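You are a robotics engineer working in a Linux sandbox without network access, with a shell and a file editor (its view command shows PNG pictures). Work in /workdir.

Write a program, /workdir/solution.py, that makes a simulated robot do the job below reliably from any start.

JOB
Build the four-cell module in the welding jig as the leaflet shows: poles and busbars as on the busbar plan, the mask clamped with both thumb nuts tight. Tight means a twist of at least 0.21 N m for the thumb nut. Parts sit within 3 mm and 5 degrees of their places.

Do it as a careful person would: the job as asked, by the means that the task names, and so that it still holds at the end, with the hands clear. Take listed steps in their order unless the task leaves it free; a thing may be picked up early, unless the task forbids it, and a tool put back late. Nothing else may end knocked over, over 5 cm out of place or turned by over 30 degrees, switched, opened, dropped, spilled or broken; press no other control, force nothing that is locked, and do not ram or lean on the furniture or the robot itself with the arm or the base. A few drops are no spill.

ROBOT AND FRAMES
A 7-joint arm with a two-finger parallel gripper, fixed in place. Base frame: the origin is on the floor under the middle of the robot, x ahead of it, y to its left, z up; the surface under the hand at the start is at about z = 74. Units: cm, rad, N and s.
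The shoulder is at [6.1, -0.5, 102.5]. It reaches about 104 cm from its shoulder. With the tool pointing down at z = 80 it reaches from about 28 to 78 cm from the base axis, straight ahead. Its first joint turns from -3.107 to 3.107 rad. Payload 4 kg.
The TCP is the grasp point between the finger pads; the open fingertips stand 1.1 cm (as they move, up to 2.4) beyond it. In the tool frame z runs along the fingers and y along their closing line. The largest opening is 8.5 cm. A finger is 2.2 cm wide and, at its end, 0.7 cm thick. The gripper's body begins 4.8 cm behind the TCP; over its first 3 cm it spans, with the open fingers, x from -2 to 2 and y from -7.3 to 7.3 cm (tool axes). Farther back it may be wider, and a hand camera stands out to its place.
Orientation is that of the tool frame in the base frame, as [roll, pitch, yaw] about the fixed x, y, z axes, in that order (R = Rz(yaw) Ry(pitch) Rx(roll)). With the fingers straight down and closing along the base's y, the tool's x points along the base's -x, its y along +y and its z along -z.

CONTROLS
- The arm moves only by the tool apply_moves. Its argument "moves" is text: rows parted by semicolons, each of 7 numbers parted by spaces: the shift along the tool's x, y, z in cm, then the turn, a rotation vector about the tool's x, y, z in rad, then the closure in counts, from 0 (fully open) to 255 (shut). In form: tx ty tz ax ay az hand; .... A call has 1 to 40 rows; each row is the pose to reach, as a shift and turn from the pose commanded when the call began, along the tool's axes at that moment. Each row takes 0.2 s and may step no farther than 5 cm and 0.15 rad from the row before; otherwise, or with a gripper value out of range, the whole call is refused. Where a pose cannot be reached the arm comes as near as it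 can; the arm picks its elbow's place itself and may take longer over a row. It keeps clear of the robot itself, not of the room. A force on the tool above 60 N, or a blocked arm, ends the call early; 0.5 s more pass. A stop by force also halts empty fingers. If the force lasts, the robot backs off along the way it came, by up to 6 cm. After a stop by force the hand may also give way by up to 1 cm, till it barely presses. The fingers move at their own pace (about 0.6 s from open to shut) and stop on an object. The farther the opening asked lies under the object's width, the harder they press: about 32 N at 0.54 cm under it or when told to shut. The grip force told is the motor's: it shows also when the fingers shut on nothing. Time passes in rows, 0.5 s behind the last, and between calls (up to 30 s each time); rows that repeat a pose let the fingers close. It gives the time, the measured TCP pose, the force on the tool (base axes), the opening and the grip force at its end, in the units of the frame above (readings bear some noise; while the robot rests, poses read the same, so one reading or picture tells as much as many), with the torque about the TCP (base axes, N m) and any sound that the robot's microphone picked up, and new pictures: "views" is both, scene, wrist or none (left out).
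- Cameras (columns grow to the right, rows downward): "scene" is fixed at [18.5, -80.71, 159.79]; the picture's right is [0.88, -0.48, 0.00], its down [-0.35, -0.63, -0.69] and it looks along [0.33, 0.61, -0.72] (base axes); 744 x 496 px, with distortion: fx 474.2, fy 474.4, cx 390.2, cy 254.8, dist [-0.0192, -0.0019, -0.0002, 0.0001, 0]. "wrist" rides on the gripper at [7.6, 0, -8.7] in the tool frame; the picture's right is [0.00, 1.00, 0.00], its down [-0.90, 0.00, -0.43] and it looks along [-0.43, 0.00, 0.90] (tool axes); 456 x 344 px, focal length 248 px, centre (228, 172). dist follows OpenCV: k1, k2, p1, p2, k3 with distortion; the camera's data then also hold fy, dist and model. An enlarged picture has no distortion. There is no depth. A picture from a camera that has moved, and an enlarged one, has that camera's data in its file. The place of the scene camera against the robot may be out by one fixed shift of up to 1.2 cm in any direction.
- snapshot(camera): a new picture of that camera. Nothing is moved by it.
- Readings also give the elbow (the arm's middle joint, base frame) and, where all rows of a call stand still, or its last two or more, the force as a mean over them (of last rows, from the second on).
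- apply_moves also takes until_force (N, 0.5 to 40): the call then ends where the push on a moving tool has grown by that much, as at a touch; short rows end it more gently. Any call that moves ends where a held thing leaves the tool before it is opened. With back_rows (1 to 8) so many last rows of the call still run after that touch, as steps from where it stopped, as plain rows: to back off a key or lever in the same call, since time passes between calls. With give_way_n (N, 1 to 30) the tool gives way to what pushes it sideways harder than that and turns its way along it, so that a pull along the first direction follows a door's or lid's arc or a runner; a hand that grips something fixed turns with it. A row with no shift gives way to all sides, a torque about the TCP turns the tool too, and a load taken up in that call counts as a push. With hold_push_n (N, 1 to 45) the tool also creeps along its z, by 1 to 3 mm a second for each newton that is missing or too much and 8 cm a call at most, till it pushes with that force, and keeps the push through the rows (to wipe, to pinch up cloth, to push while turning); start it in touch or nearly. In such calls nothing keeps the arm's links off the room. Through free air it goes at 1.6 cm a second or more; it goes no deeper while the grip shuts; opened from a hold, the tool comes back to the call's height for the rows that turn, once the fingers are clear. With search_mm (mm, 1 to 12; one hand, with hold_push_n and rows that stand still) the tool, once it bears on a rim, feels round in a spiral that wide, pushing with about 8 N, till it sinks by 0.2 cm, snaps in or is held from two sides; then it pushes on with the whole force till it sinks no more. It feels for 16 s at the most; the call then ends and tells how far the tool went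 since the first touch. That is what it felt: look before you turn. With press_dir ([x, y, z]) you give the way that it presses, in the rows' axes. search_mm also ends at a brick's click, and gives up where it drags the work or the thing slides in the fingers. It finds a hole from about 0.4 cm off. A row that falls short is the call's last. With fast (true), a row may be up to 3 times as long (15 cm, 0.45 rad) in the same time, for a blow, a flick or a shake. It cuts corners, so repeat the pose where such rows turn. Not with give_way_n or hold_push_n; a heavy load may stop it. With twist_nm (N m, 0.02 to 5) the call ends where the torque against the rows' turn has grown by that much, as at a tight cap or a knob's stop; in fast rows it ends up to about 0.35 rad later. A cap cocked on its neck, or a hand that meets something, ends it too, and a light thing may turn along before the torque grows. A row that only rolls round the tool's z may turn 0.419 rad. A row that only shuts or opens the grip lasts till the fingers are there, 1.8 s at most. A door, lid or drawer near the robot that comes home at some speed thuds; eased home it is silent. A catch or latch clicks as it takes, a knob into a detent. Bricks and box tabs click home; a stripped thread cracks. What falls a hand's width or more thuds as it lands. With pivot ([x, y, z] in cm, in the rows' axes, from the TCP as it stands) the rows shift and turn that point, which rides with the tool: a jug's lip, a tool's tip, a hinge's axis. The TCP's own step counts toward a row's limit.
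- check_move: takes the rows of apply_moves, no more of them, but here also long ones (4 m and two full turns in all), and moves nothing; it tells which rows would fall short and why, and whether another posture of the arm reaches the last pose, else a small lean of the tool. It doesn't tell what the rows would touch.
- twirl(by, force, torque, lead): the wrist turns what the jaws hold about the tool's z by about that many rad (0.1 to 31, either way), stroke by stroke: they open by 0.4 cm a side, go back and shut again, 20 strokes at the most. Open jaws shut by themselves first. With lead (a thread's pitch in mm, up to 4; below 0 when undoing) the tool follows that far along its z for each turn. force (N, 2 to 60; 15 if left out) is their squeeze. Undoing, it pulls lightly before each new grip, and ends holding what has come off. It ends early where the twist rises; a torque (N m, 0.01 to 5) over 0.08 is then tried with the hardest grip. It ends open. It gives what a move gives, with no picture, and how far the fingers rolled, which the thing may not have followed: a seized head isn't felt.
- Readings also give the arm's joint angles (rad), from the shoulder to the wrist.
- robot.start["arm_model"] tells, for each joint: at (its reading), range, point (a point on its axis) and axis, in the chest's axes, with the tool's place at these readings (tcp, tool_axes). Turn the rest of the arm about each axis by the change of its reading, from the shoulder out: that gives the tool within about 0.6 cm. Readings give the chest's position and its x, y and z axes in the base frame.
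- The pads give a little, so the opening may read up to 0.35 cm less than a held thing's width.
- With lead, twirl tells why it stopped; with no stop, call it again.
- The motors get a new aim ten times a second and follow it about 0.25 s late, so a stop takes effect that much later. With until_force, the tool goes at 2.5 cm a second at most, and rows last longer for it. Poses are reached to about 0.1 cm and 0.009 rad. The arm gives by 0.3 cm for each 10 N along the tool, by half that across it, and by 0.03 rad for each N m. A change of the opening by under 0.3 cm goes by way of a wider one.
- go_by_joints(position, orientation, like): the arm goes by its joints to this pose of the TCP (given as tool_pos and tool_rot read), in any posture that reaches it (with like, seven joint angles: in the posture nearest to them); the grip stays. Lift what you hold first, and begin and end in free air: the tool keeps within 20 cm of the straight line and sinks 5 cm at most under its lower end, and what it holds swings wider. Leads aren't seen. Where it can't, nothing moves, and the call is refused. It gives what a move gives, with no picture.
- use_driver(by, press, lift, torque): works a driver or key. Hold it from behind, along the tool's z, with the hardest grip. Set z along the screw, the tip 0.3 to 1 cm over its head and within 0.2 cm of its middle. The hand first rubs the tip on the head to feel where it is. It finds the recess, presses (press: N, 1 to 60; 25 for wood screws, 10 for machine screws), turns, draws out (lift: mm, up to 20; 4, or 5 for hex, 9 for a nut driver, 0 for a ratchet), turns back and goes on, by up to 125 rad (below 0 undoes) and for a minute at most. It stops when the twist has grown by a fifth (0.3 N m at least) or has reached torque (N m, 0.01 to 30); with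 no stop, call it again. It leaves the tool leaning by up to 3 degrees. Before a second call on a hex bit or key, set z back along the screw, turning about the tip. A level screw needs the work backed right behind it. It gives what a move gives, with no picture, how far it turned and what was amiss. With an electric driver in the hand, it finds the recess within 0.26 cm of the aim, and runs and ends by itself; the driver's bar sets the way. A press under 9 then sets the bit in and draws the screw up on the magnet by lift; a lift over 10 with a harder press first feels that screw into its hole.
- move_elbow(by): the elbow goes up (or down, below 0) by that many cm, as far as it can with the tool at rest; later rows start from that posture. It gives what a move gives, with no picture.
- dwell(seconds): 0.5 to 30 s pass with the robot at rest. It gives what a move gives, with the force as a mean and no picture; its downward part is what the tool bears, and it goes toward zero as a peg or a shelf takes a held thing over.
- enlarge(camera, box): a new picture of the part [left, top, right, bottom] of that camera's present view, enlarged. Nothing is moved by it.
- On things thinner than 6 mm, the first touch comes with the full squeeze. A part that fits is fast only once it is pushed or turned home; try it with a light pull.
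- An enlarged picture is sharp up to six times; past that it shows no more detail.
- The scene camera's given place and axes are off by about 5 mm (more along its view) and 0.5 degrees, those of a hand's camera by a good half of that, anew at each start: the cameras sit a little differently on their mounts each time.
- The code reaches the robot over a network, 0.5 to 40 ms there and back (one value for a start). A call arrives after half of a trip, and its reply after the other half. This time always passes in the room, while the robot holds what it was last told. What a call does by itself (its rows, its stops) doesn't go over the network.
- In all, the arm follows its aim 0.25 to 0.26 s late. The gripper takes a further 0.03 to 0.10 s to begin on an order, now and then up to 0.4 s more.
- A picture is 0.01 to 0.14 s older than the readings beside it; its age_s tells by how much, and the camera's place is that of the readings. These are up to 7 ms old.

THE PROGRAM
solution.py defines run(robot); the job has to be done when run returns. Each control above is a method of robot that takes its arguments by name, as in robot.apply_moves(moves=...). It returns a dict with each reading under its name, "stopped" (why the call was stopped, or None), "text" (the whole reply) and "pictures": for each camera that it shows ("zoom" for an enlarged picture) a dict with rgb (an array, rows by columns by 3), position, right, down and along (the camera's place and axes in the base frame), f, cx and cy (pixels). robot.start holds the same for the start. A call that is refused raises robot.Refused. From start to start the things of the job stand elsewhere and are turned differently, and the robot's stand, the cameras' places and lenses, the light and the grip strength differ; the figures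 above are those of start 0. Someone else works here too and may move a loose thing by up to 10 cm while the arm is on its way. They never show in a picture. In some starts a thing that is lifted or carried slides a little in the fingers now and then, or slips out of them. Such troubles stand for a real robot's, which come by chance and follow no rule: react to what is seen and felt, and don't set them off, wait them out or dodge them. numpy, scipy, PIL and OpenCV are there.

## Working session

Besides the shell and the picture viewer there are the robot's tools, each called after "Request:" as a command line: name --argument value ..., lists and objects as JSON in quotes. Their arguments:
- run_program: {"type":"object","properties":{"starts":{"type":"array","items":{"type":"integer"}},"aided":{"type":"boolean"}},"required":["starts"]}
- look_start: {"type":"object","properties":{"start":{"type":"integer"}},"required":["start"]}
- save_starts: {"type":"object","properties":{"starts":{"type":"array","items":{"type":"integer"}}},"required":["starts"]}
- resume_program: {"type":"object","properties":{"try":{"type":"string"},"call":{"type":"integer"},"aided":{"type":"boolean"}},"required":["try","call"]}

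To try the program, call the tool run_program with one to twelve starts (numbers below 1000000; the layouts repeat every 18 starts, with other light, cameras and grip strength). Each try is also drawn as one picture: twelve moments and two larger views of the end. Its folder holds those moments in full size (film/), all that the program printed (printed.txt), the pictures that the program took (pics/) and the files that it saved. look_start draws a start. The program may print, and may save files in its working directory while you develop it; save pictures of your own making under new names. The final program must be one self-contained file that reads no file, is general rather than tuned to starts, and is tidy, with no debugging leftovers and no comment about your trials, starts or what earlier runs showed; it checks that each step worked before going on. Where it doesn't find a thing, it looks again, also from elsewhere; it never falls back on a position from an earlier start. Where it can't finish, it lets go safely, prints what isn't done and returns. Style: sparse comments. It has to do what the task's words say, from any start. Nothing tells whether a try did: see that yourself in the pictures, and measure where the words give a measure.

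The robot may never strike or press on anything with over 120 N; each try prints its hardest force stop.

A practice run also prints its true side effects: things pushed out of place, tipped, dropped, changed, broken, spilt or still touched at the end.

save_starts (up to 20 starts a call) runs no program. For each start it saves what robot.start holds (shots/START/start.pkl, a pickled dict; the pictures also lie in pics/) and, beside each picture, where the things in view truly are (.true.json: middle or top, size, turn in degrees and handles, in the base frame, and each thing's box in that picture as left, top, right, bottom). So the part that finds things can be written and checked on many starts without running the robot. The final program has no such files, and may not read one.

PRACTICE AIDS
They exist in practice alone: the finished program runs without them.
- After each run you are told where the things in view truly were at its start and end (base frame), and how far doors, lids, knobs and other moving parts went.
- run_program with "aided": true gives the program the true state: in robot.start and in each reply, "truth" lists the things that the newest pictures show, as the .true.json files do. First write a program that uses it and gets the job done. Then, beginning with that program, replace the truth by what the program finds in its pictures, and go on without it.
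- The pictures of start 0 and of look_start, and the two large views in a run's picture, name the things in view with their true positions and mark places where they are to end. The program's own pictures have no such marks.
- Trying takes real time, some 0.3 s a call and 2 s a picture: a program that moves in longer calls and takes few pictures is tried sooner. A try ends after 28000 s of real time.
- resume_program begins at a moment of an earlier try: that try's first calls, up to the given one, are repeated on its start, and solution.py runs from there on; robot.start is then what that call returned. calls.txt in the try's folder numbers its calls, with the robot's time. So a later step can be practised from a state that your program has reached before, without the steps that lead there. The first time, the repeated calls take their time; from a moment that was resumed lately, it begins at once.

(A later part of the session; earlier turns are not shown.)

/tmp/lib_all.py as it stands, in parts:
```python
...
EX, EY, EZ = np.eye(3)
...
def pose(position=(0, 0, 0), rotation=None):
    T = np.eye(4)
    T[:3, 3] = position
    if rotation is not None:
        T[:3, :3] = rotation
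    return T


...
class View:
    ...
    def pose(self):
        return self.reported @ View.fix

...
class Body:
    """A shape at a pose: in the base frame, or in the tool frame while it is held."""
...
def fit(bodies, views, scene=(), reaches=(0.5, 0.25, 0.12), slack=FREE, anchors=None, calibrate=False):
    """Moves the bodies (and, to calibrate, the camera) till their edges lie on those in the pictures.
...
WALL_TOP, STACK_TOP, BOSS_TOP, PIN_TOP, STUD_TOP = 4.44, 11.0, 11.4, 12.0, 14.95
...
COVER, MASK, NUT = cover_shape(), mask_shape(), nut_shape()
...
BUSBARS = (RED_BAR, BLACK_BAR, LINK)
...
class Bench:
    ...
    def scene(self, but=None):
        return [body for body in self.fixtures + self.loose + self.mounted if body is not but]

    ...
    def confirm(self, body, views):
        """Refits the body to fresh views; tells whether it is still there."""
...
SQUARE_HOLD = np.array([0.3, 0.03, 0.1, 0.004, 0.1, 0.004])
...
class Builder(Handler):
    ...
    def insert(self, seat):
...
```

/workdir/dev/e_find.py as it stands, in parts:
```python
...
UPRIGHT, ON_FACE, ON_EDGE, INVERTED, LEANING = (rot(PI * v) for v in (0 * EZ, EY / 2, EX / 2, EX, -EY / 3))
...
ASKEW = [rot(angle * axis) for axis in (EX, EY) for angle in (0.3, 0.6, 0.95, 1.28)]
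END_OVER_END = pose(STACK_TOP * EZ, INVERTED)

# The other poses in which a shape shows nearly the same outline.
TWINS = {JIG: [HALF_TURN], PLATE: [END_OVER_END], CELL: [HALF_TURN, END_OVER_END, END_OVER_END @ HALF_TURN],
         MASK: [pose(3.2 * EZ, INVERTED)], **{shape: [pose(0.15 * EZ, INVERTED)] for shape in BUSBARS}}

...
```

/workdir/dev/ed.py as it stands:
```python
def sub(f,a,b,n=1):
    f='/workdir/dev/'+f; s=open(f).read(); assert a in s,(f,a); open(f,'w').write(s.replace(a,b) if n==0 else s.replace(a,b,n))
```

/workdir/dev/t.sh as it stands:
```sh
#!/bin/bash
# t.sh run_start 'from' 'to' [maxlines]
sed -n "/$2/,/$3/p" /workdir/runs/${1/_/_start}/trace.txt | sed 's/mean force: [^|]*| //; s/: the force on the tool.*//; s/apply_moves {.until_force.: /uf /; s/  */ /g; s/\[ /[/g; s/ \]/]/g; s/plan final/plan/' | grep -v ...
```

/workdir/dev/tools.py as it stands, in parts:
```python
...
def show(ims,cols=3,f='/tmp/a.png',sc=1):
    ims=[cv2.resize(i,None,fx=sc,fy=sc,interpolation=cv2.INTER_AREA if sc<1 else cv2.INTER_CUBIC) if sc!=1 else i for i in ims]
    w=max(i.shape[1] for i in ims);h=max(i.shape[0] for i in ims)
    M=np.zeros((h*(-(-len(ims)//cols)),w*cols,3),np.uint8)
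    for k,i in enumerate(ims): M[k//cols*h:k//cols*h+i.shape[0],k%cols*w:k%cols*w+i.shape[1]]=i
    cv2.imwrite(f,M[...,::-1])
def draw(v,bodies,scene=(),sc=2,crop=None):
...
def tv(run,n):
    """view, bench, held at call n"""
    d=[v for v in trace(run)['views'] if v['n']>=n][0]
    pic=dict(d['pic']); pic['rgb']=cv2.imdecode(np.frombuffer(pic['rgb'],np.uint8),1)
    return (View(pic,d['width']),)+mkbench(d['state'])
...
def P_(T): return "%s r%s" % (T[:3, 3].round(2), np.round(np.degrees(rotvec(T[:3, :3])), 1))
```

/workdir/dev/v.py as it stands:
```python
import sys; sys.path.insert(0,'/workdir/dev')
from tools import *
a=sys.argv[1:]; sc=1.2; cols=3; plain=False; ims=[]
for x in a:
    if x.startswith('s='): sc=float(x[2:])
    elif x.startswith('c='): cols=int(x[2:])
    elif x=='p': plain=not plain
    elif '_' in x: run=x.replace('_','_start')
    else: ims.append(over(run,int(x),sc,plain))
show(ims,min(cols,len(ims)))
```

View /tmp/a.png

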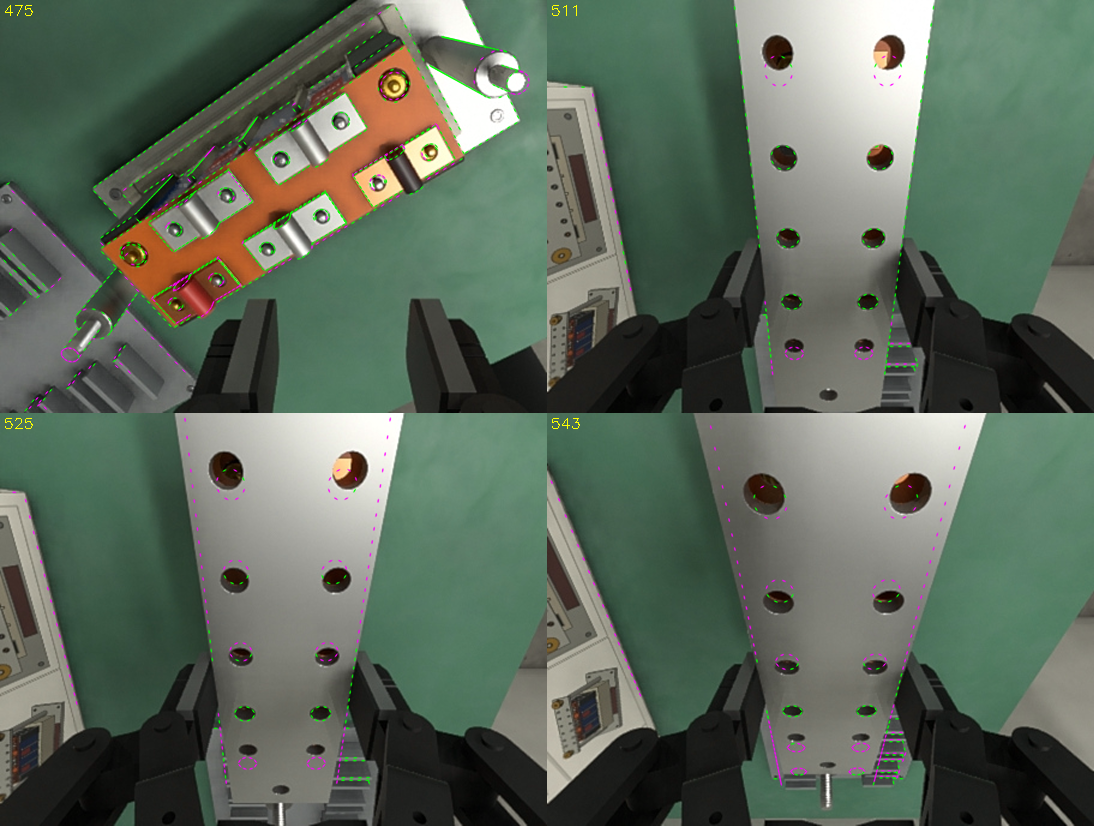

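```bash
cd /workdir/dev; export OMP_NUM_THREADS=1; grep -A28 " fix " ../runs/025_start80/trace.txt | grep mask; W=150 ./t.sh 025_80 'STEP 15' '#505' | grep "confirm\|take"; W=150 ./t.sh 025_80 '#595' '#642' | grep -v "plan"; python3 v.py s=1 c=3 025_80 478 482 488 495 499 505
```

```text
 105.5 #57     mask [ 72.16 -35.08  74.36] r[-12.   10.  -80.5] 0.48
 726.5 #475 take mask[72.16 -35.08 74.36] r[-12. 10. -80.5] 
 733.0 #478 confirm mask True [72.1 -35.06 74.57] r[-11.4 9.9 -80.4] 0.43
 738.3 #482 confirm mask True [72.12 -35.1 74.54] r[-10.8 9.1 -80.4] 0.46
 738.3 #482 confirm mask True [72.12 -35.09 74.56] r[-10.7 9.1 -80.4] 0.46
 760.8 #492 take mask[46.51 -1.62 73.99] r[0.1 -0.1 90.2] 
 769.4 #495 confirm mask True [46.51 -1.63 73.98] r[-0. 0. 90.5] 0.50
 774.8 #499 confirm mask True [46.5 -1.65 73.97] r[0. -0. 90.5] 0.62
 774.8 #499 confirm mask True [46.51 -1.64 73.97] r[-0. 0. 90.5] 0.55
 895.9 #622 take mask[43.89 -3.72 74.03] r[0.3 -0.2 90.3] 
 905.5 #625 confirm mask True [43.95 -3.79 73.98] r[-0. 0. 90.2] 0.52
 910.8 #629 confirm mask True [43.94 -3.84 73.97] r[0. -0. 90.2] 0.51
 910.8 #629 confirm mask True [43.95 -3.82 73.98] r[0. -0. 90.2] 0.53
 862.0 #595 hold [0.48 -0. 2.21] pitch -43.8 0.72 jig [-0.05 -0.22 12.82] up [-0.43 3.36] yaw 90.0 w 5.41 F [1. 0.5 1.]
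 863.3 #596 give way False
 865.2 #598 TROUBLE insert the mask does not go in
 865.2 #598 recover 
 865.2 #598 put_aside
 865.2 #598 set_down 
 869.5 #601 hold [0.5 -0. 2.2] pitch -43.3 0.73 jig [-17.24 -2.67 2.85] up [0.42 -1.01] yaw 90.2 w 5.41 F [-0.1 0.5 -3.7]
 874.0 #603 uf 3} [43.89 -4.88 76.23] F [-0.9 -0.1 -2.4] w 5.41 stopped in row 9
 877.2 #605 left at [-17.09 -2.77 -0.87] r[0.3 -0.1 90.3]
 877.2 #605 look_again 
 895.9 #622 STEP 15 mask [-0.422, 0.593, -0.735, 1.44, 0.443, 1.169, 1.815]
 895.9 #622 take mask[43.89 -3.72 74.03] r[0.3 -0.2 90.3] 
 905.5 #625 confirm mask True [43.95 -3.79 73.98] r[-0. 0. 90.2] 0.52
 910.8 #629 confirm mask True [43.94 -3.84 73.97] r[0. -0. 90.2] 0.51
 910.8 #629 confirm mask True [43.95 -3.82 73.98] r[0. -0. 90.2] 0.53
 916.5 #632 hover 
 924.3 #635 hold [0.21 -0.01 3.05] pitch -11.6 0.76 jig [-0.02 -0. 17.09] up [-0.29 -0.17] yaw -90.2 w 5.42 F [0.6 -0.5 -2.7]
 924.3 #635 insert 
 926.9 #638 hold [0.21 -0.01 3.04] pitch -11.6 0.70 jig [-0.03 0.07 14.04] up [-0.29 -0.13] yaw -90.2 w 5.42 F [0. 0. -4.]
 930.2 #640 uf 9.0} [61.03 -0.56 90.98] F [0.8 -0.3 -1.5] w 5.42 stopped in row 2
 930.2 #640 lowered to 1.23
 931.2 #642 hold [0.28 -0.01 3.01] pitch -14.7 0.66 jig [0.01 0.07 12.8] up [-0.06 -3.32] yaw -89.8 w 5.42 F [0.1 0.1 -3.2]
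```

View /tmp/a.png

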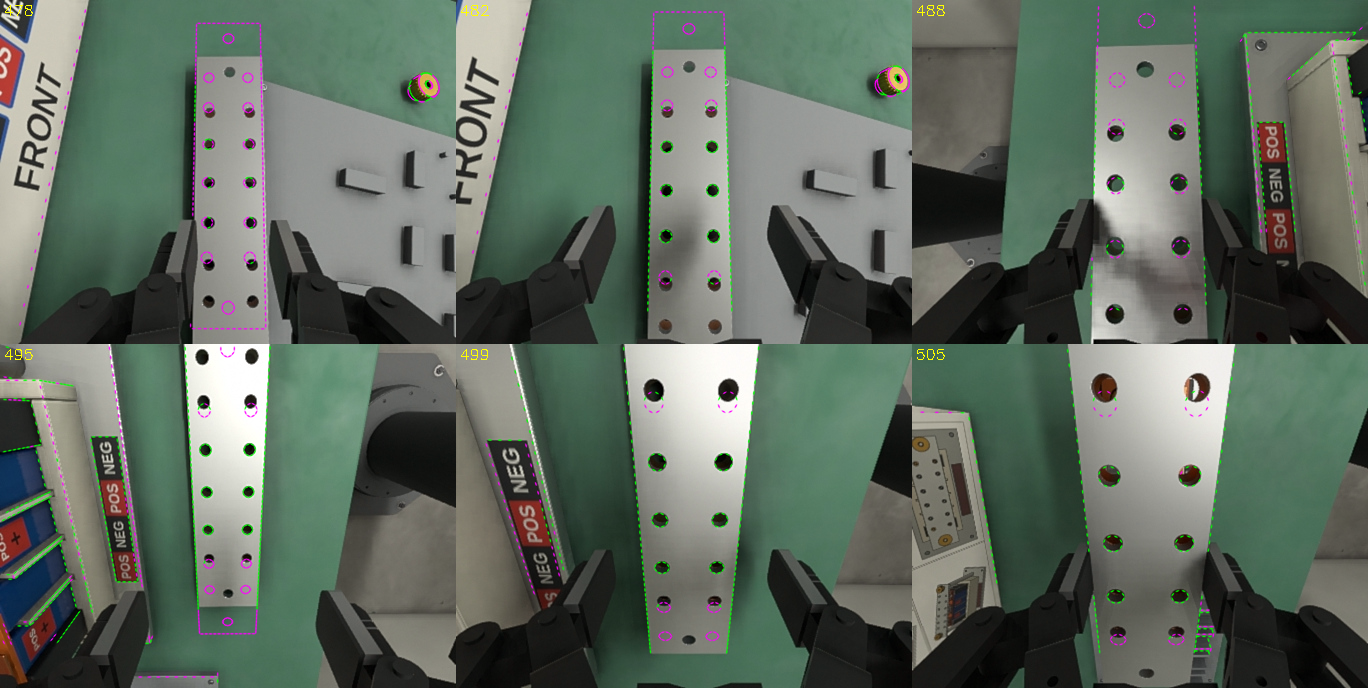

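```bash
cd /workdir/dev; export OMP_NUM_THREADS=1; python3 - <<'E'
from ed import sub
sub('e_find.py','''END_OVER_END = pose(STACK_TOP * EZ, INVERTED)
''','''END_OVER_END = pose(STACK_TOP * EZ, INVERTED)
ONE_HOLE_ON = [pose(3.08 * EX), pose(-3.08 * EX)]
''')
sub('e_find.py','''         MASK: [pose(3.2 * EZ, INVERTED)], **{shape: [pose(0.15 * EZ, INVERTED)] for shape in BUSBARS}}''','''         COVER: ONE_HOLE_ON, MASK: ONE_HOLE_ON + [pose(3.2 * EZ, INVERTED)],
         **{shape: [pose(0.15 * EZ, INVERTED)] for shape in BUSBARS}}''')
E
cat > /tmp/q13.py <<'E'
import sys,time,re; sys.path.insert(0,'/workdir/dev')
from tools import *
for n in (478,482,495,499,625,629):
    v,B,h=tv('025_start80',n); b=[b for b in B.loose if b.shape is MASK][0]; T=b.T.copy(); print(n,B.confirm(b,[v]),P_(T),P_(b.T),b.score)
E
python3 /tmp/q13.py; W=170 ./t.sh 025_86 'STEP 14' 'zzz' 60;  W=170 ./t.sh 025_87 'STEP 16' 'zzz' 130
```

```text
478 True [ 72.16 -35.08  74.36] r[-12.   10.  -80.5] [ 71.58 -32.02  74.56] r[-11.6  10.6 -80.4] 0.8072009081560177
482 True [ 72.1  -35.06  74.57] r[-11.4   9.9 -80.4] [ 71.58 -32.05  74.52] r[-11.5  10.5 -80.4] 0.7688309926164623
495 True [46.51 -1.62 73.99] r[ 0.1 -0.1 90.2] [46.54 -4.73 73.98] r[-0.   0.  90.5] 0.8475688319878351
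499 True [46.51 -1.63 73.98] r[-0.   0.  90.5] [46.53 -4.69 73.9 ] r[-0.1 -0.  90.5] 0.8535769460029143
625 True [43.89 -3.72 74.03] r[ 0.3 -0.2 90.3] [43.96 -6.87 73.98] r[-0.   0.  90.2] 0.8856055749691829
629 True [43.95 -3.79 73.98] r[-0.   0.  90.2] [43.96 -6.93 73.97] r[-0.   0.  90.2] 0.8559892895971437
 941.4 #592 STEP 14 black end busbar [-0.065, 0.25, -0.134, 1.733, 0.037, 1.159, 0.501]
 941.4 #592 plan True open 4.0/1.8 run 2.2 lean 0.00/0.00 spin -0.72 merit 1.82 to [44.41 -6.96 86.58] r[0.1 0. 90.]
 941.4 #592 take black end busbar[33.53 -31.51 75.79] r[0. -0. -90.1] 
 941.4 #592 plan True open 4.0/1.8 run 2.2 lean 0.00/0.00 spin -0.72 merit 1.82 to [44.41 -6.96 86.58] r[0.1 0. 90.]
 947.3 #595 confirm black end busbar True [33.53 -31.49 75.79] r[-0. -0. -90.1] 0.81
 947.3 #595 plan True open 4.0/1.8 run 2.2 lean 0.00/0.00 spin -0.72 merit 1.82 to [44.41 -6.96 86.58] r[0.1 0. 90.]
 951.7 #599 confirm black end busbar True [33.52 -31.5 75.79] r[-0. -0. -89.9] 0.85
 951.7 #599 confirm black end busbar True [33.52 -31.49 75.78] r[-0. -0. -90.] 0.86
 956.5 #602 hover 
 959.4 #603 apply_moves {} [37.44 -26.76 95.5] F [-0.6 -0.2 -0.6] w 0.0 joints allow a turn about the tool's z of: [4.014, -4.363] | heard: thud | stopped in row 12: the 
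 959.4 #603 TROUBLE hover the black end busbar slipped out of the fingers
 959.4 #603 recover 
 959.4 #603 look_again 
 979.2 #620 seek black end busbar 1 2466 ['[40.71 -34.3 75.83] r[144.3 77.7 -37.] 0.76'] cpu 3
 979.2 #620 STEP 14 black end busbar [-0.932, 0.202, -0.321, 1.892, 0.091, 0.96, 2.063]
 979.2 #620 TROUBLE plan the black end busbar cannot be gripped where it is
 979.2 #620 make_way black end busbar[40.71 -34.3 75.83] r[144.3 77.7 -37.] 
 979.2 #620 take black end busbar[40.71 -34.3 75.83] r[144.3 77.7 -37.] 
 979.2 #620 TROUBLE plan the black end busbar cannot be gripped where it is
 979.2 #620 recover 
 979.2 #620 look_again 
1000.1 #637 confirm black end busbar True [40.7 -34.32 75.85] r[143.3 77.5 -36.6] 0.75
1000.1 #637 STEP 14 black end busbar [-0.201, 0.194, 0.749, 2.019, -0.265, 0.703, -1.888]
1000.1 #637 TROUBLE plan the black end busbar cannot be gripped where it is
1000.1 #637 make_way black end busbar[40.7 -34.32 75.85] r[143.3 77.5 -36.6] 
1000.1 #637 TROUBLE mount what seemed a black end busbar cannot be gripped
1000.1 #637 recover 
1000.1 #637 STEP 14 black end busbar [-0.201, 0.194, 0.749, 2.019, -0.265, 0.703, -1.888]
1000.1 #637 look_again 
1017.6 #654 seek black end busbar 1 2459 ['[40.7 -34.32 75.86] r[143.5 77.6 -36.8] 0.63'] cpu 3
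1017.6 #654 TROUBLE plan the black end busbar cannot be gripped where it is
1017.6 #654 make_way black end busbar[40.7 -34.32 75.86] r[143.5 77.6 -36.8] 
1017.6 #654 take black end busbar[40.7 -34.32 75.86] r[143.5 77.6 -36.8] 
1017.6 #654 TROUBLE plan the black end busbar cannot be gripped where it is
1017.6 #654 recover 
1017.6 #654 look_again 
1037.2 #671 confirm black end busbar True [40.7 -34.33 75.81] r[144.1 78. -35.9] 0.76
1037.2 #671 STEP 14 black end busbar [-0.267, 0.188, 0.67, 2.014, -0.244, 0.7, -1.908]
1037.2 #671 TROUBLE plan the black end busbar cannot be gripped where it is
1037.2 #671 make_way black end busbar[40.7 -34.33 75.81] r[144.1 78. -35.9] 
1037.2 #671 take black end busbar[40.7 -34.33 75.81] r[144.1 78. -35.9] 
1037.2 #671 TROUBLE plan the black end busbar cannot be gripped where it is
1037.2 #671 recover 
1037.2 #671 look_again 
1054.0 #688 confirm black end busbar True [40.69 -34.31 75.85] r[143.5 77.4 -36.9] 0.72
1054.0 #688 STEP 14 black end busbar [-1.019, 0.377, -0.374, 1.665, 0.175, 1.028, 2.004]
1054.0 #688 TROUBLE plan the black end busbar cannot be gripped where it is
1054.0 #688 make_way black end busbar[40.69 -34.31 75.85] r[143.5 77.4 -36.9] 
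1054.0 #688 TROUBLE mount what seemed a black end busbar cannot be gripped
1054.0 #688 recover 
1054.0 #688 STEP 14 black end busbar [-1.019, 0.377, -0.374, 1.665, 0.175, 1.028, 2.004]
1054.0 #688 look_again 
1071.8 #705 seek black end busbar 1 2460 ['[40.71 -34.33 75.81] r[144. 78. -36.1] 0.63'] cpu 3
1071.8 #705 TROUBLE plan the black end busbar cannot be gripped where it is
1071.8 #705 make_way black end busbar[40.71 -34.33 75.81] r[144. 78. -36.1] 
1071.8 #705 take black end busbar[40.71 -34.33 75.81] r[144. 78. -36.1] 
1071.8 #705 TROUBLE plan the black end busbar cannot be gripped where it is
1071.8 #705 recover 
1071.8 #705 look_again 
1092.2 #722 confirm black end busbar True [40.7 -34.32 75.83] r[143.3 77.6 -36.4] 0.78
 866.0 #593 STEP 16 thumb nut [-0.302, 0.515, -0.141, 1.302, 0.075, 1.33, 0.791]
 866.0 #593 plan False open 4.9/2.7 run 2.8 lean 0.20/0.20 spin -0.36 merit 2.12 to [41.5 -20.5 73.99] r[0. 0. 90.]
 866.0 #593 take thumb nut[40.38 -13.61 73.99] r[-0. 0. -23.2] 
 866.0 #593 plan False open 4.9/2.7 run 2.8 lean 0.20/0.20 spin -0.36 merit 2.12 to [41.5 -20.5 73.99] r[0. 0. 90.]
 878.4 #596 confirm thumb nut True [40.38 -13.61 73.99] r[0. 0. -23.2] 0.81
 878.4 #596 plan False open 4.9/2.7 run 2.8 lean 0.20/0.20 spin -0.36 merit 2.12 to [41.5 -20.5 73.99] r[0. 0. 90.]
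 886.7 #600 confirm thumb nut True [40.38 -13.63 73.99] r[0. -0. -23.2] 0.84
 886.7 #600 confirm thumb nut True [40.38 -13.62 73.99] r[-0. -0. -23.2] 0.84
 892.2 #603 set_down 
 899.0 #606 hold [0.33 -0. 2.86] pitch -11.9 0.85 jig [-14.35 -9.53 2.71] up [-0.5 -0.49] yaw 89.9 w 2.61 F [-0.5 -0.1 -0.9]
 903.5 #608 uf 3} [41.56 -20.27 76.77] F [-0.4 -0.4 0.7] w 2.61 stopped in row 9
 907.4 #610 left at [-14.57 -9.57 -1.29] r[-0.1 -0.2 89.9]
 907.4 #610 take thumb nut[41.43 -20.49 73.99] r[-0.1 -0.2 89.9] 
 907.4 #610 plan True open 4.9/2.7 run 2.6 lean 0.00/0.00 spin 0.01 merit 2.09 to [56. -0.17 88.65] r[0. 0. 30.]
 913.8 #613 confirm thumb nut True [41.49 -20.4 73.99] r[-0. -0. 89.9] 0.72
 913.8 #613 plan True open 4.9/2.7 run 2.6 lean 0.00/0.00 spin -0.00 merit 2.09 to [56. -0.17 88.65] r[0. 0. 30.]
 919.1 #617 confirm thumb nut True [41.48 -20.39 73.99] r[0. 0. 89.9] 0.80
 919.1 #617 confirm thumb nut True [41.48 -20.38 73.99] r[0. 0. 89.9] 0.78
 924.5 #620 hover 
 929.1 #623 hold [0.07 -0. 2.73] pitch -1.4 0.85 jig [-0.05 10.92 17.27] up [-0.14 1.27] yaw 30.3 w 2.61 F [0.7 0.2 -1.4]
 929.1 #623 insert 
 931.6 #626 hold [0.08 -0. 2.73] pitch -1.5 0.84 jig [-0.07 10.9 15.16] up [-0.22 0.07] yaw 30.1 w 2.61 F [0.6 -0.1 0.]
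 933.5 #629 hold [0.08 -0. 2.73] pitch -1.5 0.83 jig [-0.02 10.75 15.26] up [-0.23 0.1] yaw 30.1 w 2.61 F [-0.1 0.6 -0.8]
 935.8 #630 uf 5.0} [56.06 -0.11 92.78] F [-0.5 0.6 0.8] w 2.61 stopped in row 7
 935.8 #630 lowered to 0.45
 936.8 #632 hold [0.08 -0. 2.73] pitch -1.5 0.84 jig [0.11 10.81 14.85] up [-0.18 0.08] yaw 30.1 w 2.61 F [-0.3 0.9 1.2]
 937.9 #633 give way False
 940.4 #637 hold [0.08 -0. 2.73] pitch -1.4 0.83 jig [0.04 10.65 15.34] up [0.13 -0.34] yaw 30.1 w 2.61 F [-0.8 0.9 -0.6]
 942.3 #640 hold [0.08 -0. 2.73] pitch -1.4 0.84 jig [-0. 10.72 15.36] up [0.12 0.37] yaw 30.1 w 2.61 F [-0.1 -0.3 -0.8]
 945.5 #642 uf 5.75} [56.01 -0.21 92.29] F [0.4 0.7 0.7] w 2.55 stopped in row 3
 945.5 #642 lowered to -0.04
 946.9 #643 left at [-0.01 10.69 14.36] r[-0.3 0.4 30.1]
 946.9 #643 run_down thumb nut[56. -0.24 89.56] r[-0.3 0.4 30.1] 
 947.9 #645 nut gap 0.94 score 0.85 tool [-0.05 -0.03 3.68]
 947.9 #645 reach_for thumb nut[56. -0.17 89.58] r[0. 0. 0.]
1016.6 #646 twirl {'by': 15.7, 'force': 15, 'torque': 0.07, 'lead': 1.25} [56. -0.24 92.09] F [-0.1 -0.5 -0.2] w 3.9 fingers rolled: 14.486 | strokes: 6
1017.7 #648 nut gap 0.54 score 0.82 tool [-0.03 -0.05 3.45]
1017.7 #648 reach_for thumb nut[56. -0.17 89.19] r[0. 0. 0.]
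1079.2 #649 twirl {'by': 15.7, 'force': 15, 'torque': 0.07, 'lead': 1.25} [56. -0.21 92.01] F [-1.1 1.1 -0.4] w 3.99 fingers rolled: 12.566 | strokes: 5
1080.2 #651 nut gap 0.29 score 0.81 tool [-0.02 -0.03 3.36]
1080.2 #651 STEP 17 thumb nut [0.497, 0.677, 0.878, 1.536, -0.564, 1.194, -3.012]
1080.2 #651 plan True open 4.9/2.7 run 2.6 lean 0.00/0.00 spin -0.07 merit 2.08 to [56.01 -21.69 88.63] r[0. 0. 0.]
1080.2 #651 take thumb nut[43.16 -53.2 74.79] r[-0. -0. -103.8] 
1080.2 #651 plan True open 4.9/2.7 run 2.6 lean 0.00/0.00 spin -0.07 merit 2.08 to [56.01 -21.69 88.63] r[0. 0. 0.]
1087.7 #654 confirm thumb nut True [43.21 -53.29 74.79] r[0. -0. -103.8] 0.70
1087.7 #654 plan True open 4.9/2.7 run 2.6 lean 0.00/0.00 spin -0.07 merit 2.08 to [56.01 -21.69 88.63] r[0. 0. 0.]
1092.9 #658 confirm thumb nut True [43.21 -53.32 74.79] r[-0. 0. -103.8] 0.82
1092.9 #658 confirm thumb nut True [43.21 -53.32 74.79] r[-0. -0. -103.8] 0.77
1100.0 #662 hover 
1105.6 #665 hold [-0.04 -0.01 3.33] pitch -0.4 0.83 jig [-0.07 -10.86 16.75] up [-0.46 -0.56] yaw 0.0 w 2.76 F [0.3 1.1 -1.4]
1105.6 #665 insert 
1107.8 #668 hold [-0.04 -0.01 3.33] pitch -0.4 0.80 jig [-0.02 -10.71 15.37] up [-0.07 -0.14] yaw 0.0 w 2.76 F [-0.1 -0.1 -1.2]
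1111.3 #670 uf 5.0} [56.05 -21.63 93.04] F [0.3 -0.2 0.4] w 2.76 stopped in row 4
1111.3 #670 lowered to 0.13
1112.7 #671 apply_moves {} [56.11 -21.71 93.03] F [0.4 0. -0.1] w 4.25 joints allow a turn about the tool's z of: [4.887, -2.443] | heard: thud
1112.7 #671 left at [-0.01 -10.73 14.53] r[0.1 -0. -0.1]
1112.7 #671 run_down thumb nut[56. -21.66 89.71] r[0.1 -0. -0.] 
1115.4 #674 TROUBLE nut_gap the thumb nut is not seen on its stud
1115.4 #674 recover 
1115.4 #674 look_again 
1133.5 #691 confirm thumb nut False [56. -21.66 89.71] r[0.1 -0. -0.] 0.00
1133.5 #691 search_table
1166.8 #712 seek thumb nut 1 16179 ['[77.74 -52.21 74.46] r[8.5 46.9 125.8] 0.52'] cpu 3
1166.8 #712 STEP 17 thumb nut [-0.803, 0.518, -0.096, 0.89, 0.044, 1.735, 2.046]
1166.8 #712 plan False open 4.2/2.7 run 2.8 lean 0.51/0.79 spin -2.17 merit 1.12 to [71.5 -17.5 73.99] r[0. 0. 45.]
1166.8 #712 take thumb nut[77.74 -52.21 74.46] r[8.5 46.9 125.8] 
1166.8 #712 plan False open 4.2/2.7 run 2.8 lean 0.51/0.79 spin -2.17 merit 1.12 to [71.5 -17.5 73.99] r[0. 0. 45.]
1178.4 #715 confirm thumb nut True [79.09 -51.34 74.89] r[138.3 -23.9 -5.9] 0.48
1178.4 #715 TROUBLE plan the thumb nut cannot be gripped where it is
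1178.4 #715 recover 
1178.4 #715 look_again 
1195.9 #732 confirm thumb nut True [78.37 -52.31 74.] r[-22.9 -34.6 -113.5] 0.43
1195.9 #732 STEP 17 thumb nut [-0.623, 0.97, -0.087, 0.714, 0.101, 0.995, 2.135]
1195.9 #732 TROUBLE plan the thumb nut cannot be gripped where it is
1195.9 #732 make_way thumb nut[78.37 -52.31 74.] r[-22.9 -34.6 -113.5] 
1195.9 #732 TROUBLE mount what seemed a thumb nut cannot be gripped
1195.9 #732 recover 
1195.9 #732 STEP 17 thumb nut [-0.623, 0.97, -0.087, 0.714, 0.101, 0.995, 2.135]
1195.9 #732 look_again 
1215.2 #749 seek thumb nut 1 1196 ['[78.02 -50.65 75.36] r[-5.7 124.6 -124.6] 0.54'] cpu 1
1215.2 #749 plan False open 3.3/2.7 run 3.0 lean 0.56/0.56 spin -0.71 merit 1.97 to [42.28 -20.18 75.36] r[-57.1 -85.5 85.5]
1215.2 #749 take thumb nut[78.02 -50.65 75.36] r[-5.7 124.6 -124.6] 
1215.2 #749 plan False open 3.3/2.7 run 3.0 lean 0.56/0.56 spin -0.71 merit 1.97 to [42.28 -20.18 75.36] r[-57.1 -85.5 85.5]
1221.5 #752 confirm thumb nut True [78. -50.63 75.36] r[-5.5 124.7 -124.7] 0.68
1221.5 #752 plan False open 3.7/2.7 run 3.0 lean 0.56/0.56 spin -0.71 merit 1.90 to [42.28 -20.18 75.36] r[-57.1 -85.5 85.5]
1226.4 #756 confirm thumb nut True [77.97 -50.68 75.36] r[-5.9 124.5 -124.5] 0.78
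1226.4 #756 confirm thumb nut True [78. -50.67 75.36] r[-5.5 124.7 -124.7] 0.75
1231.8 #759 set_down 
1233.6 #760 apply_moves {} [73.67 -49.04 89.93] F [0.6 -0.8 -3.7] w 0.0 joints allow a turn about the tool's z of: [2.443, -3.84] | heard: thud | stopped in row 7: the he
1233.6 #760 TROUBLE set_down the thumb nut slipped out of the fingers
1233.6 #760 recover 
1233.6 #760 look_again 
1236.9 #762 SHORT 3 [73.67 -49.04 89.93] r[-115.5 112.7 -37.7] got [74.05 -49.28 93.29] r[-115.4 111.7 -41.] [-0.632, 1.094, 0.302, 0.56, -0.564, 1.026, -0.656] elbow: [3
1254.3 #778 seek thumb nut 1 1256 ['[78.06 -39.98 74.72] r[45.7 -40.1 -88.] 0.77'] cpu 1
1254.3 #778 STEP 17 thumb nut [-0.611, 0.812, -0.028, 1.037, 0.037, 0.827, 2.162]
1254.3 #778 plan False open 4.9/2.7 run 2.5 lean 0.56/0.39 spin -2.05 merit 2.14 to [71.5 -17.5 73.99] r[0. 0. 22.5]
1254.3 #778 take thumb nut[78.06 -39.98 74.72] r[45.7 -40.1 -88.] 
1254.3 #778 plan False open 4.9/2.7 run 2.5 lean 0.56/0.39 spin -2.05 merit 2.14 to [71.5 -17.5 73.99] r[0. 0. 22.5]
1266.4 #781 confirm thumb nut True [78.13 -39.96 74.69] r[46. -40.3 -87.8] 0.74
1266.4 #781 plan False open 4.9/2.7 run 2.5 lean 0.57/0.39 spin -2.03 merit 2.02 to [71.5 -17.5 73.99] r[0. 0. 22.5]
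1271.5 #785 confirm thumb nut True [78.27 -39.97 74.62] r[46. -39.8 -87.8] 0.76
1271.5 #785 confirm thumb nut True [78.2 -39.97 74.64] r[45.9 -40.4 -87.9] 0.82
1277.0 #788 set_down 
1282.0 #789 apply_moves {} [72.14 -19.33 96.2] F [0.1 0.7 1.] w 0.01 joints allow a turn about the tool's z of: [2.618, -4.363] | heard: thud | stopped in row 22: the hel
1282.0 #789 TROUBLE set_down the thumb nut slipped out of the fingers
1282.0 #789 recover 
1282.0 #789 look_again 
1301.2 #806 seek thumb nut 1 1263 ['[73.69 -21.21 75.67] r[157.5 -87.1 0.] 0.68'] cpu 1
1301.2 #806 STEP 17 thumb nut [-0.272, 0.869, -0.01, 0.742, 0.012, 1.435, 2.175]
1301.2 #806 plan False open 4.9/2.7 run 2.5 lean 0.59/0.98 spin -1.46 merit 1.44 to [71.18 -18.28 75.36] r[22.9 114.9 114.9]
1301.2 #806 take thumb nut[73.69 -21.21 75.67] r[157.5 -87.1 0.] 
1301.2 #806 plan False open 4.9/2.7 run 2.5 lean 0.59/0.98 spin -1.46 merit 1.44 to [71.18 -18.28 75.36] r[22.9 114.9 114.9]
1316.6 #809 confirm thumb nut True [73.73 -21.2 75.67] r[157.5 -87.1 -0.] 0.83
1316.6 #809 plan False open 4.9/2.7 run 2.5 lean 0.59/0.98 spin -1.46 merit 1.44 to [71.18 -18.28 75.36] r[22.9 114.9 114.9]
1323.8 #813 confirm thumb nut True [73.69 -21.24 75.67] r[-157.5 87.1 0.] 0.83
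1323.8 #813 confirm thumb nut True [73.72 -21.22 75.67] r[157.5 -87.1 -0.] 0.85
1329.2 #816 set_down 
1335.6 #817 apply_moves {} [71.19 -19.76 95.75] F [-0.1 0.6 0.1] w 0.0 joints allow a turn about the tool's z of: [4.363, -1.92] | heard: thud | stopped in row 30: the he
1335.6 #817 TROUBLE set_down the thumb nut slipped out of the fingers
1335.6 #817 recover 
1335.6 #817 look_again 
1355.2 #834 seek thumb nut 1 1251 ['[71.72 -6.82 74.97] r[-77.4 41.4 -38.] 0.43'] cpu 1
1355.2 #834 STEP 17 thumb nut [0.253, 0.763, 1.068, 1.375, -0.826, 1.138, -1.606]
1355.2 #834 plan False open 4.9/2.7 run 2.5 lean 0.14/0.20 spin 0.75 merit 3.25 to [72.09 -6.09 75.36] r[-84.9 -35.2 35.2]
1355.2 #834 take thumb nut[71.72 -6.82 74.97] r[-77.4 41.4 -38.] 
1355.2 #834 plan False open 4.9/2.7 run 2.5 lean 0.14/0.20 spin 0.75 merit 3.25 to [72.09 -6.09 75.36] r[-84.9 -35.2 35.2]
1365.3 #837 confirm thumb nut False [71.72 -6.82 74.97] r[-77.4 41.4 -38.] 0.43
1365.3 #837 TROUBLE take the thumb nut is no longer where it was
1365.3 #837 recover 
1365.3 #837 look_again 
```

```bash
cd /workdir/dev; export OMP_NUM_THREADS=1; for k in 72 81; do grep -B14 "not seen on its stud" ../runs/025_start$k/trace.txt | sed 's/: the force on the tool.*//; s/  */ /g' | cut -c1-150; done; python3 v.py s=0.8 c=4 p 025_87 654 658 665 668 756 785 813 623
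```

```text
 980.0 #573 take thumb nut[ 43.26 -55.87 73.98] r[ -0. 0. -51.7] 
 980.0 #573 plan final True open 4.9/2.7 run 2.6 lean 0.00/0.00 spin 0.08 merit 2.08 to [ 60.97 -16.73 88.62] r[ 0.1 -0. 60. ]
 987.8 #576 confirm thumb nut True [ 43.37 -56. 73.98] r[ 0. 0. -51.7] 0.62
 987.8 #576 plan final True open 4.9/2.7 run 2.6 lean 0.00/0.00 spin 0.08 merit 2.08 to [ 60.97 -16.73 88.62] r[ 0.1 -0. 60. ]
 992.8 #580 confirm thumb nut True [ 43.39 -55.95 73.98] r[ 0. -0. -51.7] 0.76
 992.8 #580 confirm thumb nut True [ 43.38 -55.94 73.98] r[ -0. 0. -51.7] 0.71
 997.9 #583 hover 
1003.9 #586 hold [-0.32 -0.01 3.13] pitch -0.1 0.82 jig [ -0.17 -11.11 17.14] up [-0.02 -0.02] yaw 59.9 w 2.71 F [ 0.2 0.3 -0.9]
1003.9 #586 insert 
1006.2 #589 hold [-0.32 -0.02 3.13] pitch -0.2 0.84 jig [ 0.02 -10.82 15.34] up [-0.1 -0.1] yaw 59.9 w 2.71 F [ 0.1 -0.4 -0.8]
1009.6 #591 apply_moves {'until_force': 5.0} [ 61.15 -16.47 92.79] F [0.6 0. 0.2] w 2.71 stopped in row 4
1009.6 #591 lowered to 0.09
1010.9 #592 left at [ -0. -10.77 14.49] r[-0. -0.2 59.9]
1010.9 #592 run_down thumb nut[ 60.97 -16.74 89.66] r[ 0.1 -0.2 59.9] 
1013.9 #595 TROUBLE nut_gap the thumb nut is not seen on its stud
1263.7 #808 plan final True open 4.9/2.7 run 2.6 lean 0.00/0.00 spin 0.10 merit 2.08 to [ 56.04 -16.82 88.64] r[-0. -0. 90.1]
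1270.0 #811 confirm thumb nut True [ 68.56 -14.59 73.99] r[-0. -0. 22.6] 0.73
1270.0 #811 plan final True open 4.9/2.7 run 2.6 lean 0.00/0.00 spin 0.10 merit 2.08 to [ 56.04 -16.82 88.64] r[-0. -0. 90.1]
1275.2 #815 confirm thumb nut True [ 68.56 -14.53 73.99] r[ 0. -0. 22.6] 0.74
1275.2 #815 confirm thumb nut True [ 68.56 -14.59 73.99] r[-0. -0. 22.6] 0.77
1280.8 #818 hover 
1285.6 #821 hold [-0.26 -0.01 3.08] pitch 0.1 0.81 jig [ -0.09 -10.98 17.02] up [0.01 0.34] yaw 89.9 w 2.77 F [ 0.4 -0.8 -0.3]
1285.6 #821 insert 
1288.1 #824 hold [-0.24 -0.02 3.06] pitch 0.0 0.81 jig [ 0.13 -10.75 15.3 ] up [-0.03 0.26] yaw 90.0 w 2.77 F [ 0.5 -0.2 -0.8]
1289.9 #827 hold [-0.24 -0.02 3.06] pitch 0.1 0.82 jig [ 0.13 -10.75 15.31] up [-0.01 0.3 ] yaw 90.0 w 2.77 F [ 0.3 -0.6 -1.6]
1294.1 #830 apply_moves {'until_force': 5.0} [ 56.05 -16.53 92.76] F [-0.3 0. 0.1] w 2.77 stopped in row 4
1294.1 #830 lowered to 0.11
1295.4 #831 left at [ -0.13 -10.68 14.51] r[-0. 0.2 89.9]
1295.4 #831 run_down thumb nut[ 55.91 -16.74 89.71] r[-0. 0.2 90. ] 
1298.3 #834 TROUBLE nut_gap the thumb nut is not seen on its stud
```

View /tmp/a.png

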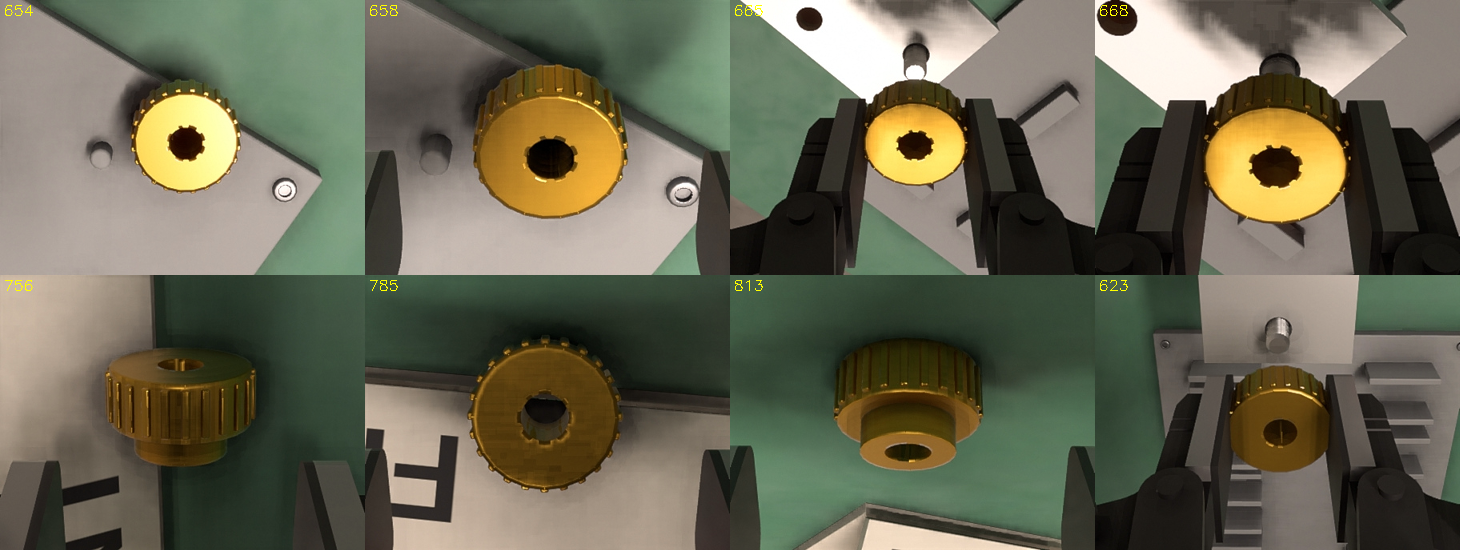

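```bash
cd /workdir/dev; export OMP_NUM_THREADS=1; cat > /tmp/q14.py <<'E'
import sys,time,re; sys.path.insert(0,'/workdir/dev')
from tools import *
ims=[];im2=[]
for run,n in (('025_start72',589),('025_start81',827),('025_start87',668),('025_start87',626)):
    v,B,h=tv(run,n); g=Body(NUT,h.T.copy(),True); g.T[:3,3]=[0,0,2.72]
    fit([g],[v],B.scene(),(.5,.25,.1),SQUARE_HOLD); fit([h],[v],B.scene(),(.25,.1),SQUARE_HOLD)
    print(run,h.T[:3,3],h.score,g.T[:3,3],g.score)
    ims.append(draw(v,[h],[],1.5)[50:480,130:560]); im2.append(draw(v,[g],[],1.5)[50:480,130:560])
show(ims+im2,4,sc=.85)
E
python3 /tmp/q14.py; for k in 72 74 75 77 81 83 87 89 91 100; do echo -n "$k: "; sed -n '/STEP 16/,$p' ../runs/025_start$k/trace.txt | grep -A1 "hover" | grep hold | sed 's/.*hold//; s/jig.* w / w/; s/F .*//; s/  */ /g' | tr '\n' ';'; echo; done
```

```text
025_start72 [-0.321 -0.018  3.126] 0.838852370211981 [-0.045 -0.003  2.742] 0.7284366536622109
025_start81 [-0.226 -0.018  3.036] 0.8276377256051646 [-0.035 -0.008  2.744] 0.7521566860060184
025_start87 [-0.04  -0.011  3.331] 0.7990832694725193 [ 0.375 -0.004  2.787] 0.6287464330395777
025_start87 [ 0.067 -0.001  2.749] 0.8410283380865123 [ 0.071 -0.001  2.744] 0.8398404455084415
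72:  [ 0.06 -0.02 2.71] pitch -0.1 0.83 w2.8 ; [-0.32 -0.01 3.13] pitch -0.1 0.82 w2.71 ; [ 0.14 -0. 2.74] pitch -2.3 0.74 w2.74 ;
74:  [ 0. -0.01 2.68] pitch 0.5 0.87 w2.56 ; [-0.09 -0. 2.69] pitch -0.2 0.81 w2.59 ;
75:  [-0.01 -0.01 2.71] pitch 1.0 0.86 w2.77 ; [-0.09 -0. 2.97] pitch -0.8 0.83 w2.6 ;
77:  [0.08 0. 2.73] pitch 0.5 0.87 w2.77 ; [-0.01 0. 2.72] pitch -0.9 0.81 w2.8 ;
81:  [-0.04 -0.02 2.74] pitch 0.1 0.85 w2.6 ; [-0.26 -0.01 3.08] pitch 0.1 0.81 w2.77 ; [0.01 0. 2.73] pitch -2.4 0.71 w2.6 ;
83:  [-0.03 -0. 2.68] pitch 1.4 0.85 w2.74 ; [-0. 0. 2.73] pitch -2.2 0.82 w2.61 ;
87:  [ 0.07 -0. 2.73] pitch -1.4 0.85 w2.61 ; [-0.04 -0.01 3.33] pitch -0.4 0.83 w2.76 ;
89:  [-0.05 0. 2.71] pitch -1.1 0.85 w2.71 ; [-0.18 -0. 2.88] pitch -1.7 0.81 w2.79 ;
91:  [0.22 0. 2.75] pitch -2.0 0.74 w2.72 ; [0.18 0.01 2.74] pitch -1.8 0.83 w2.76 ;
100:  [0.1 0. 2.7] pitch 0.5 0.88 w2.59 ; [-0.04 0. 2.73] pitch -1.5 0.82 w2.77 ;
```

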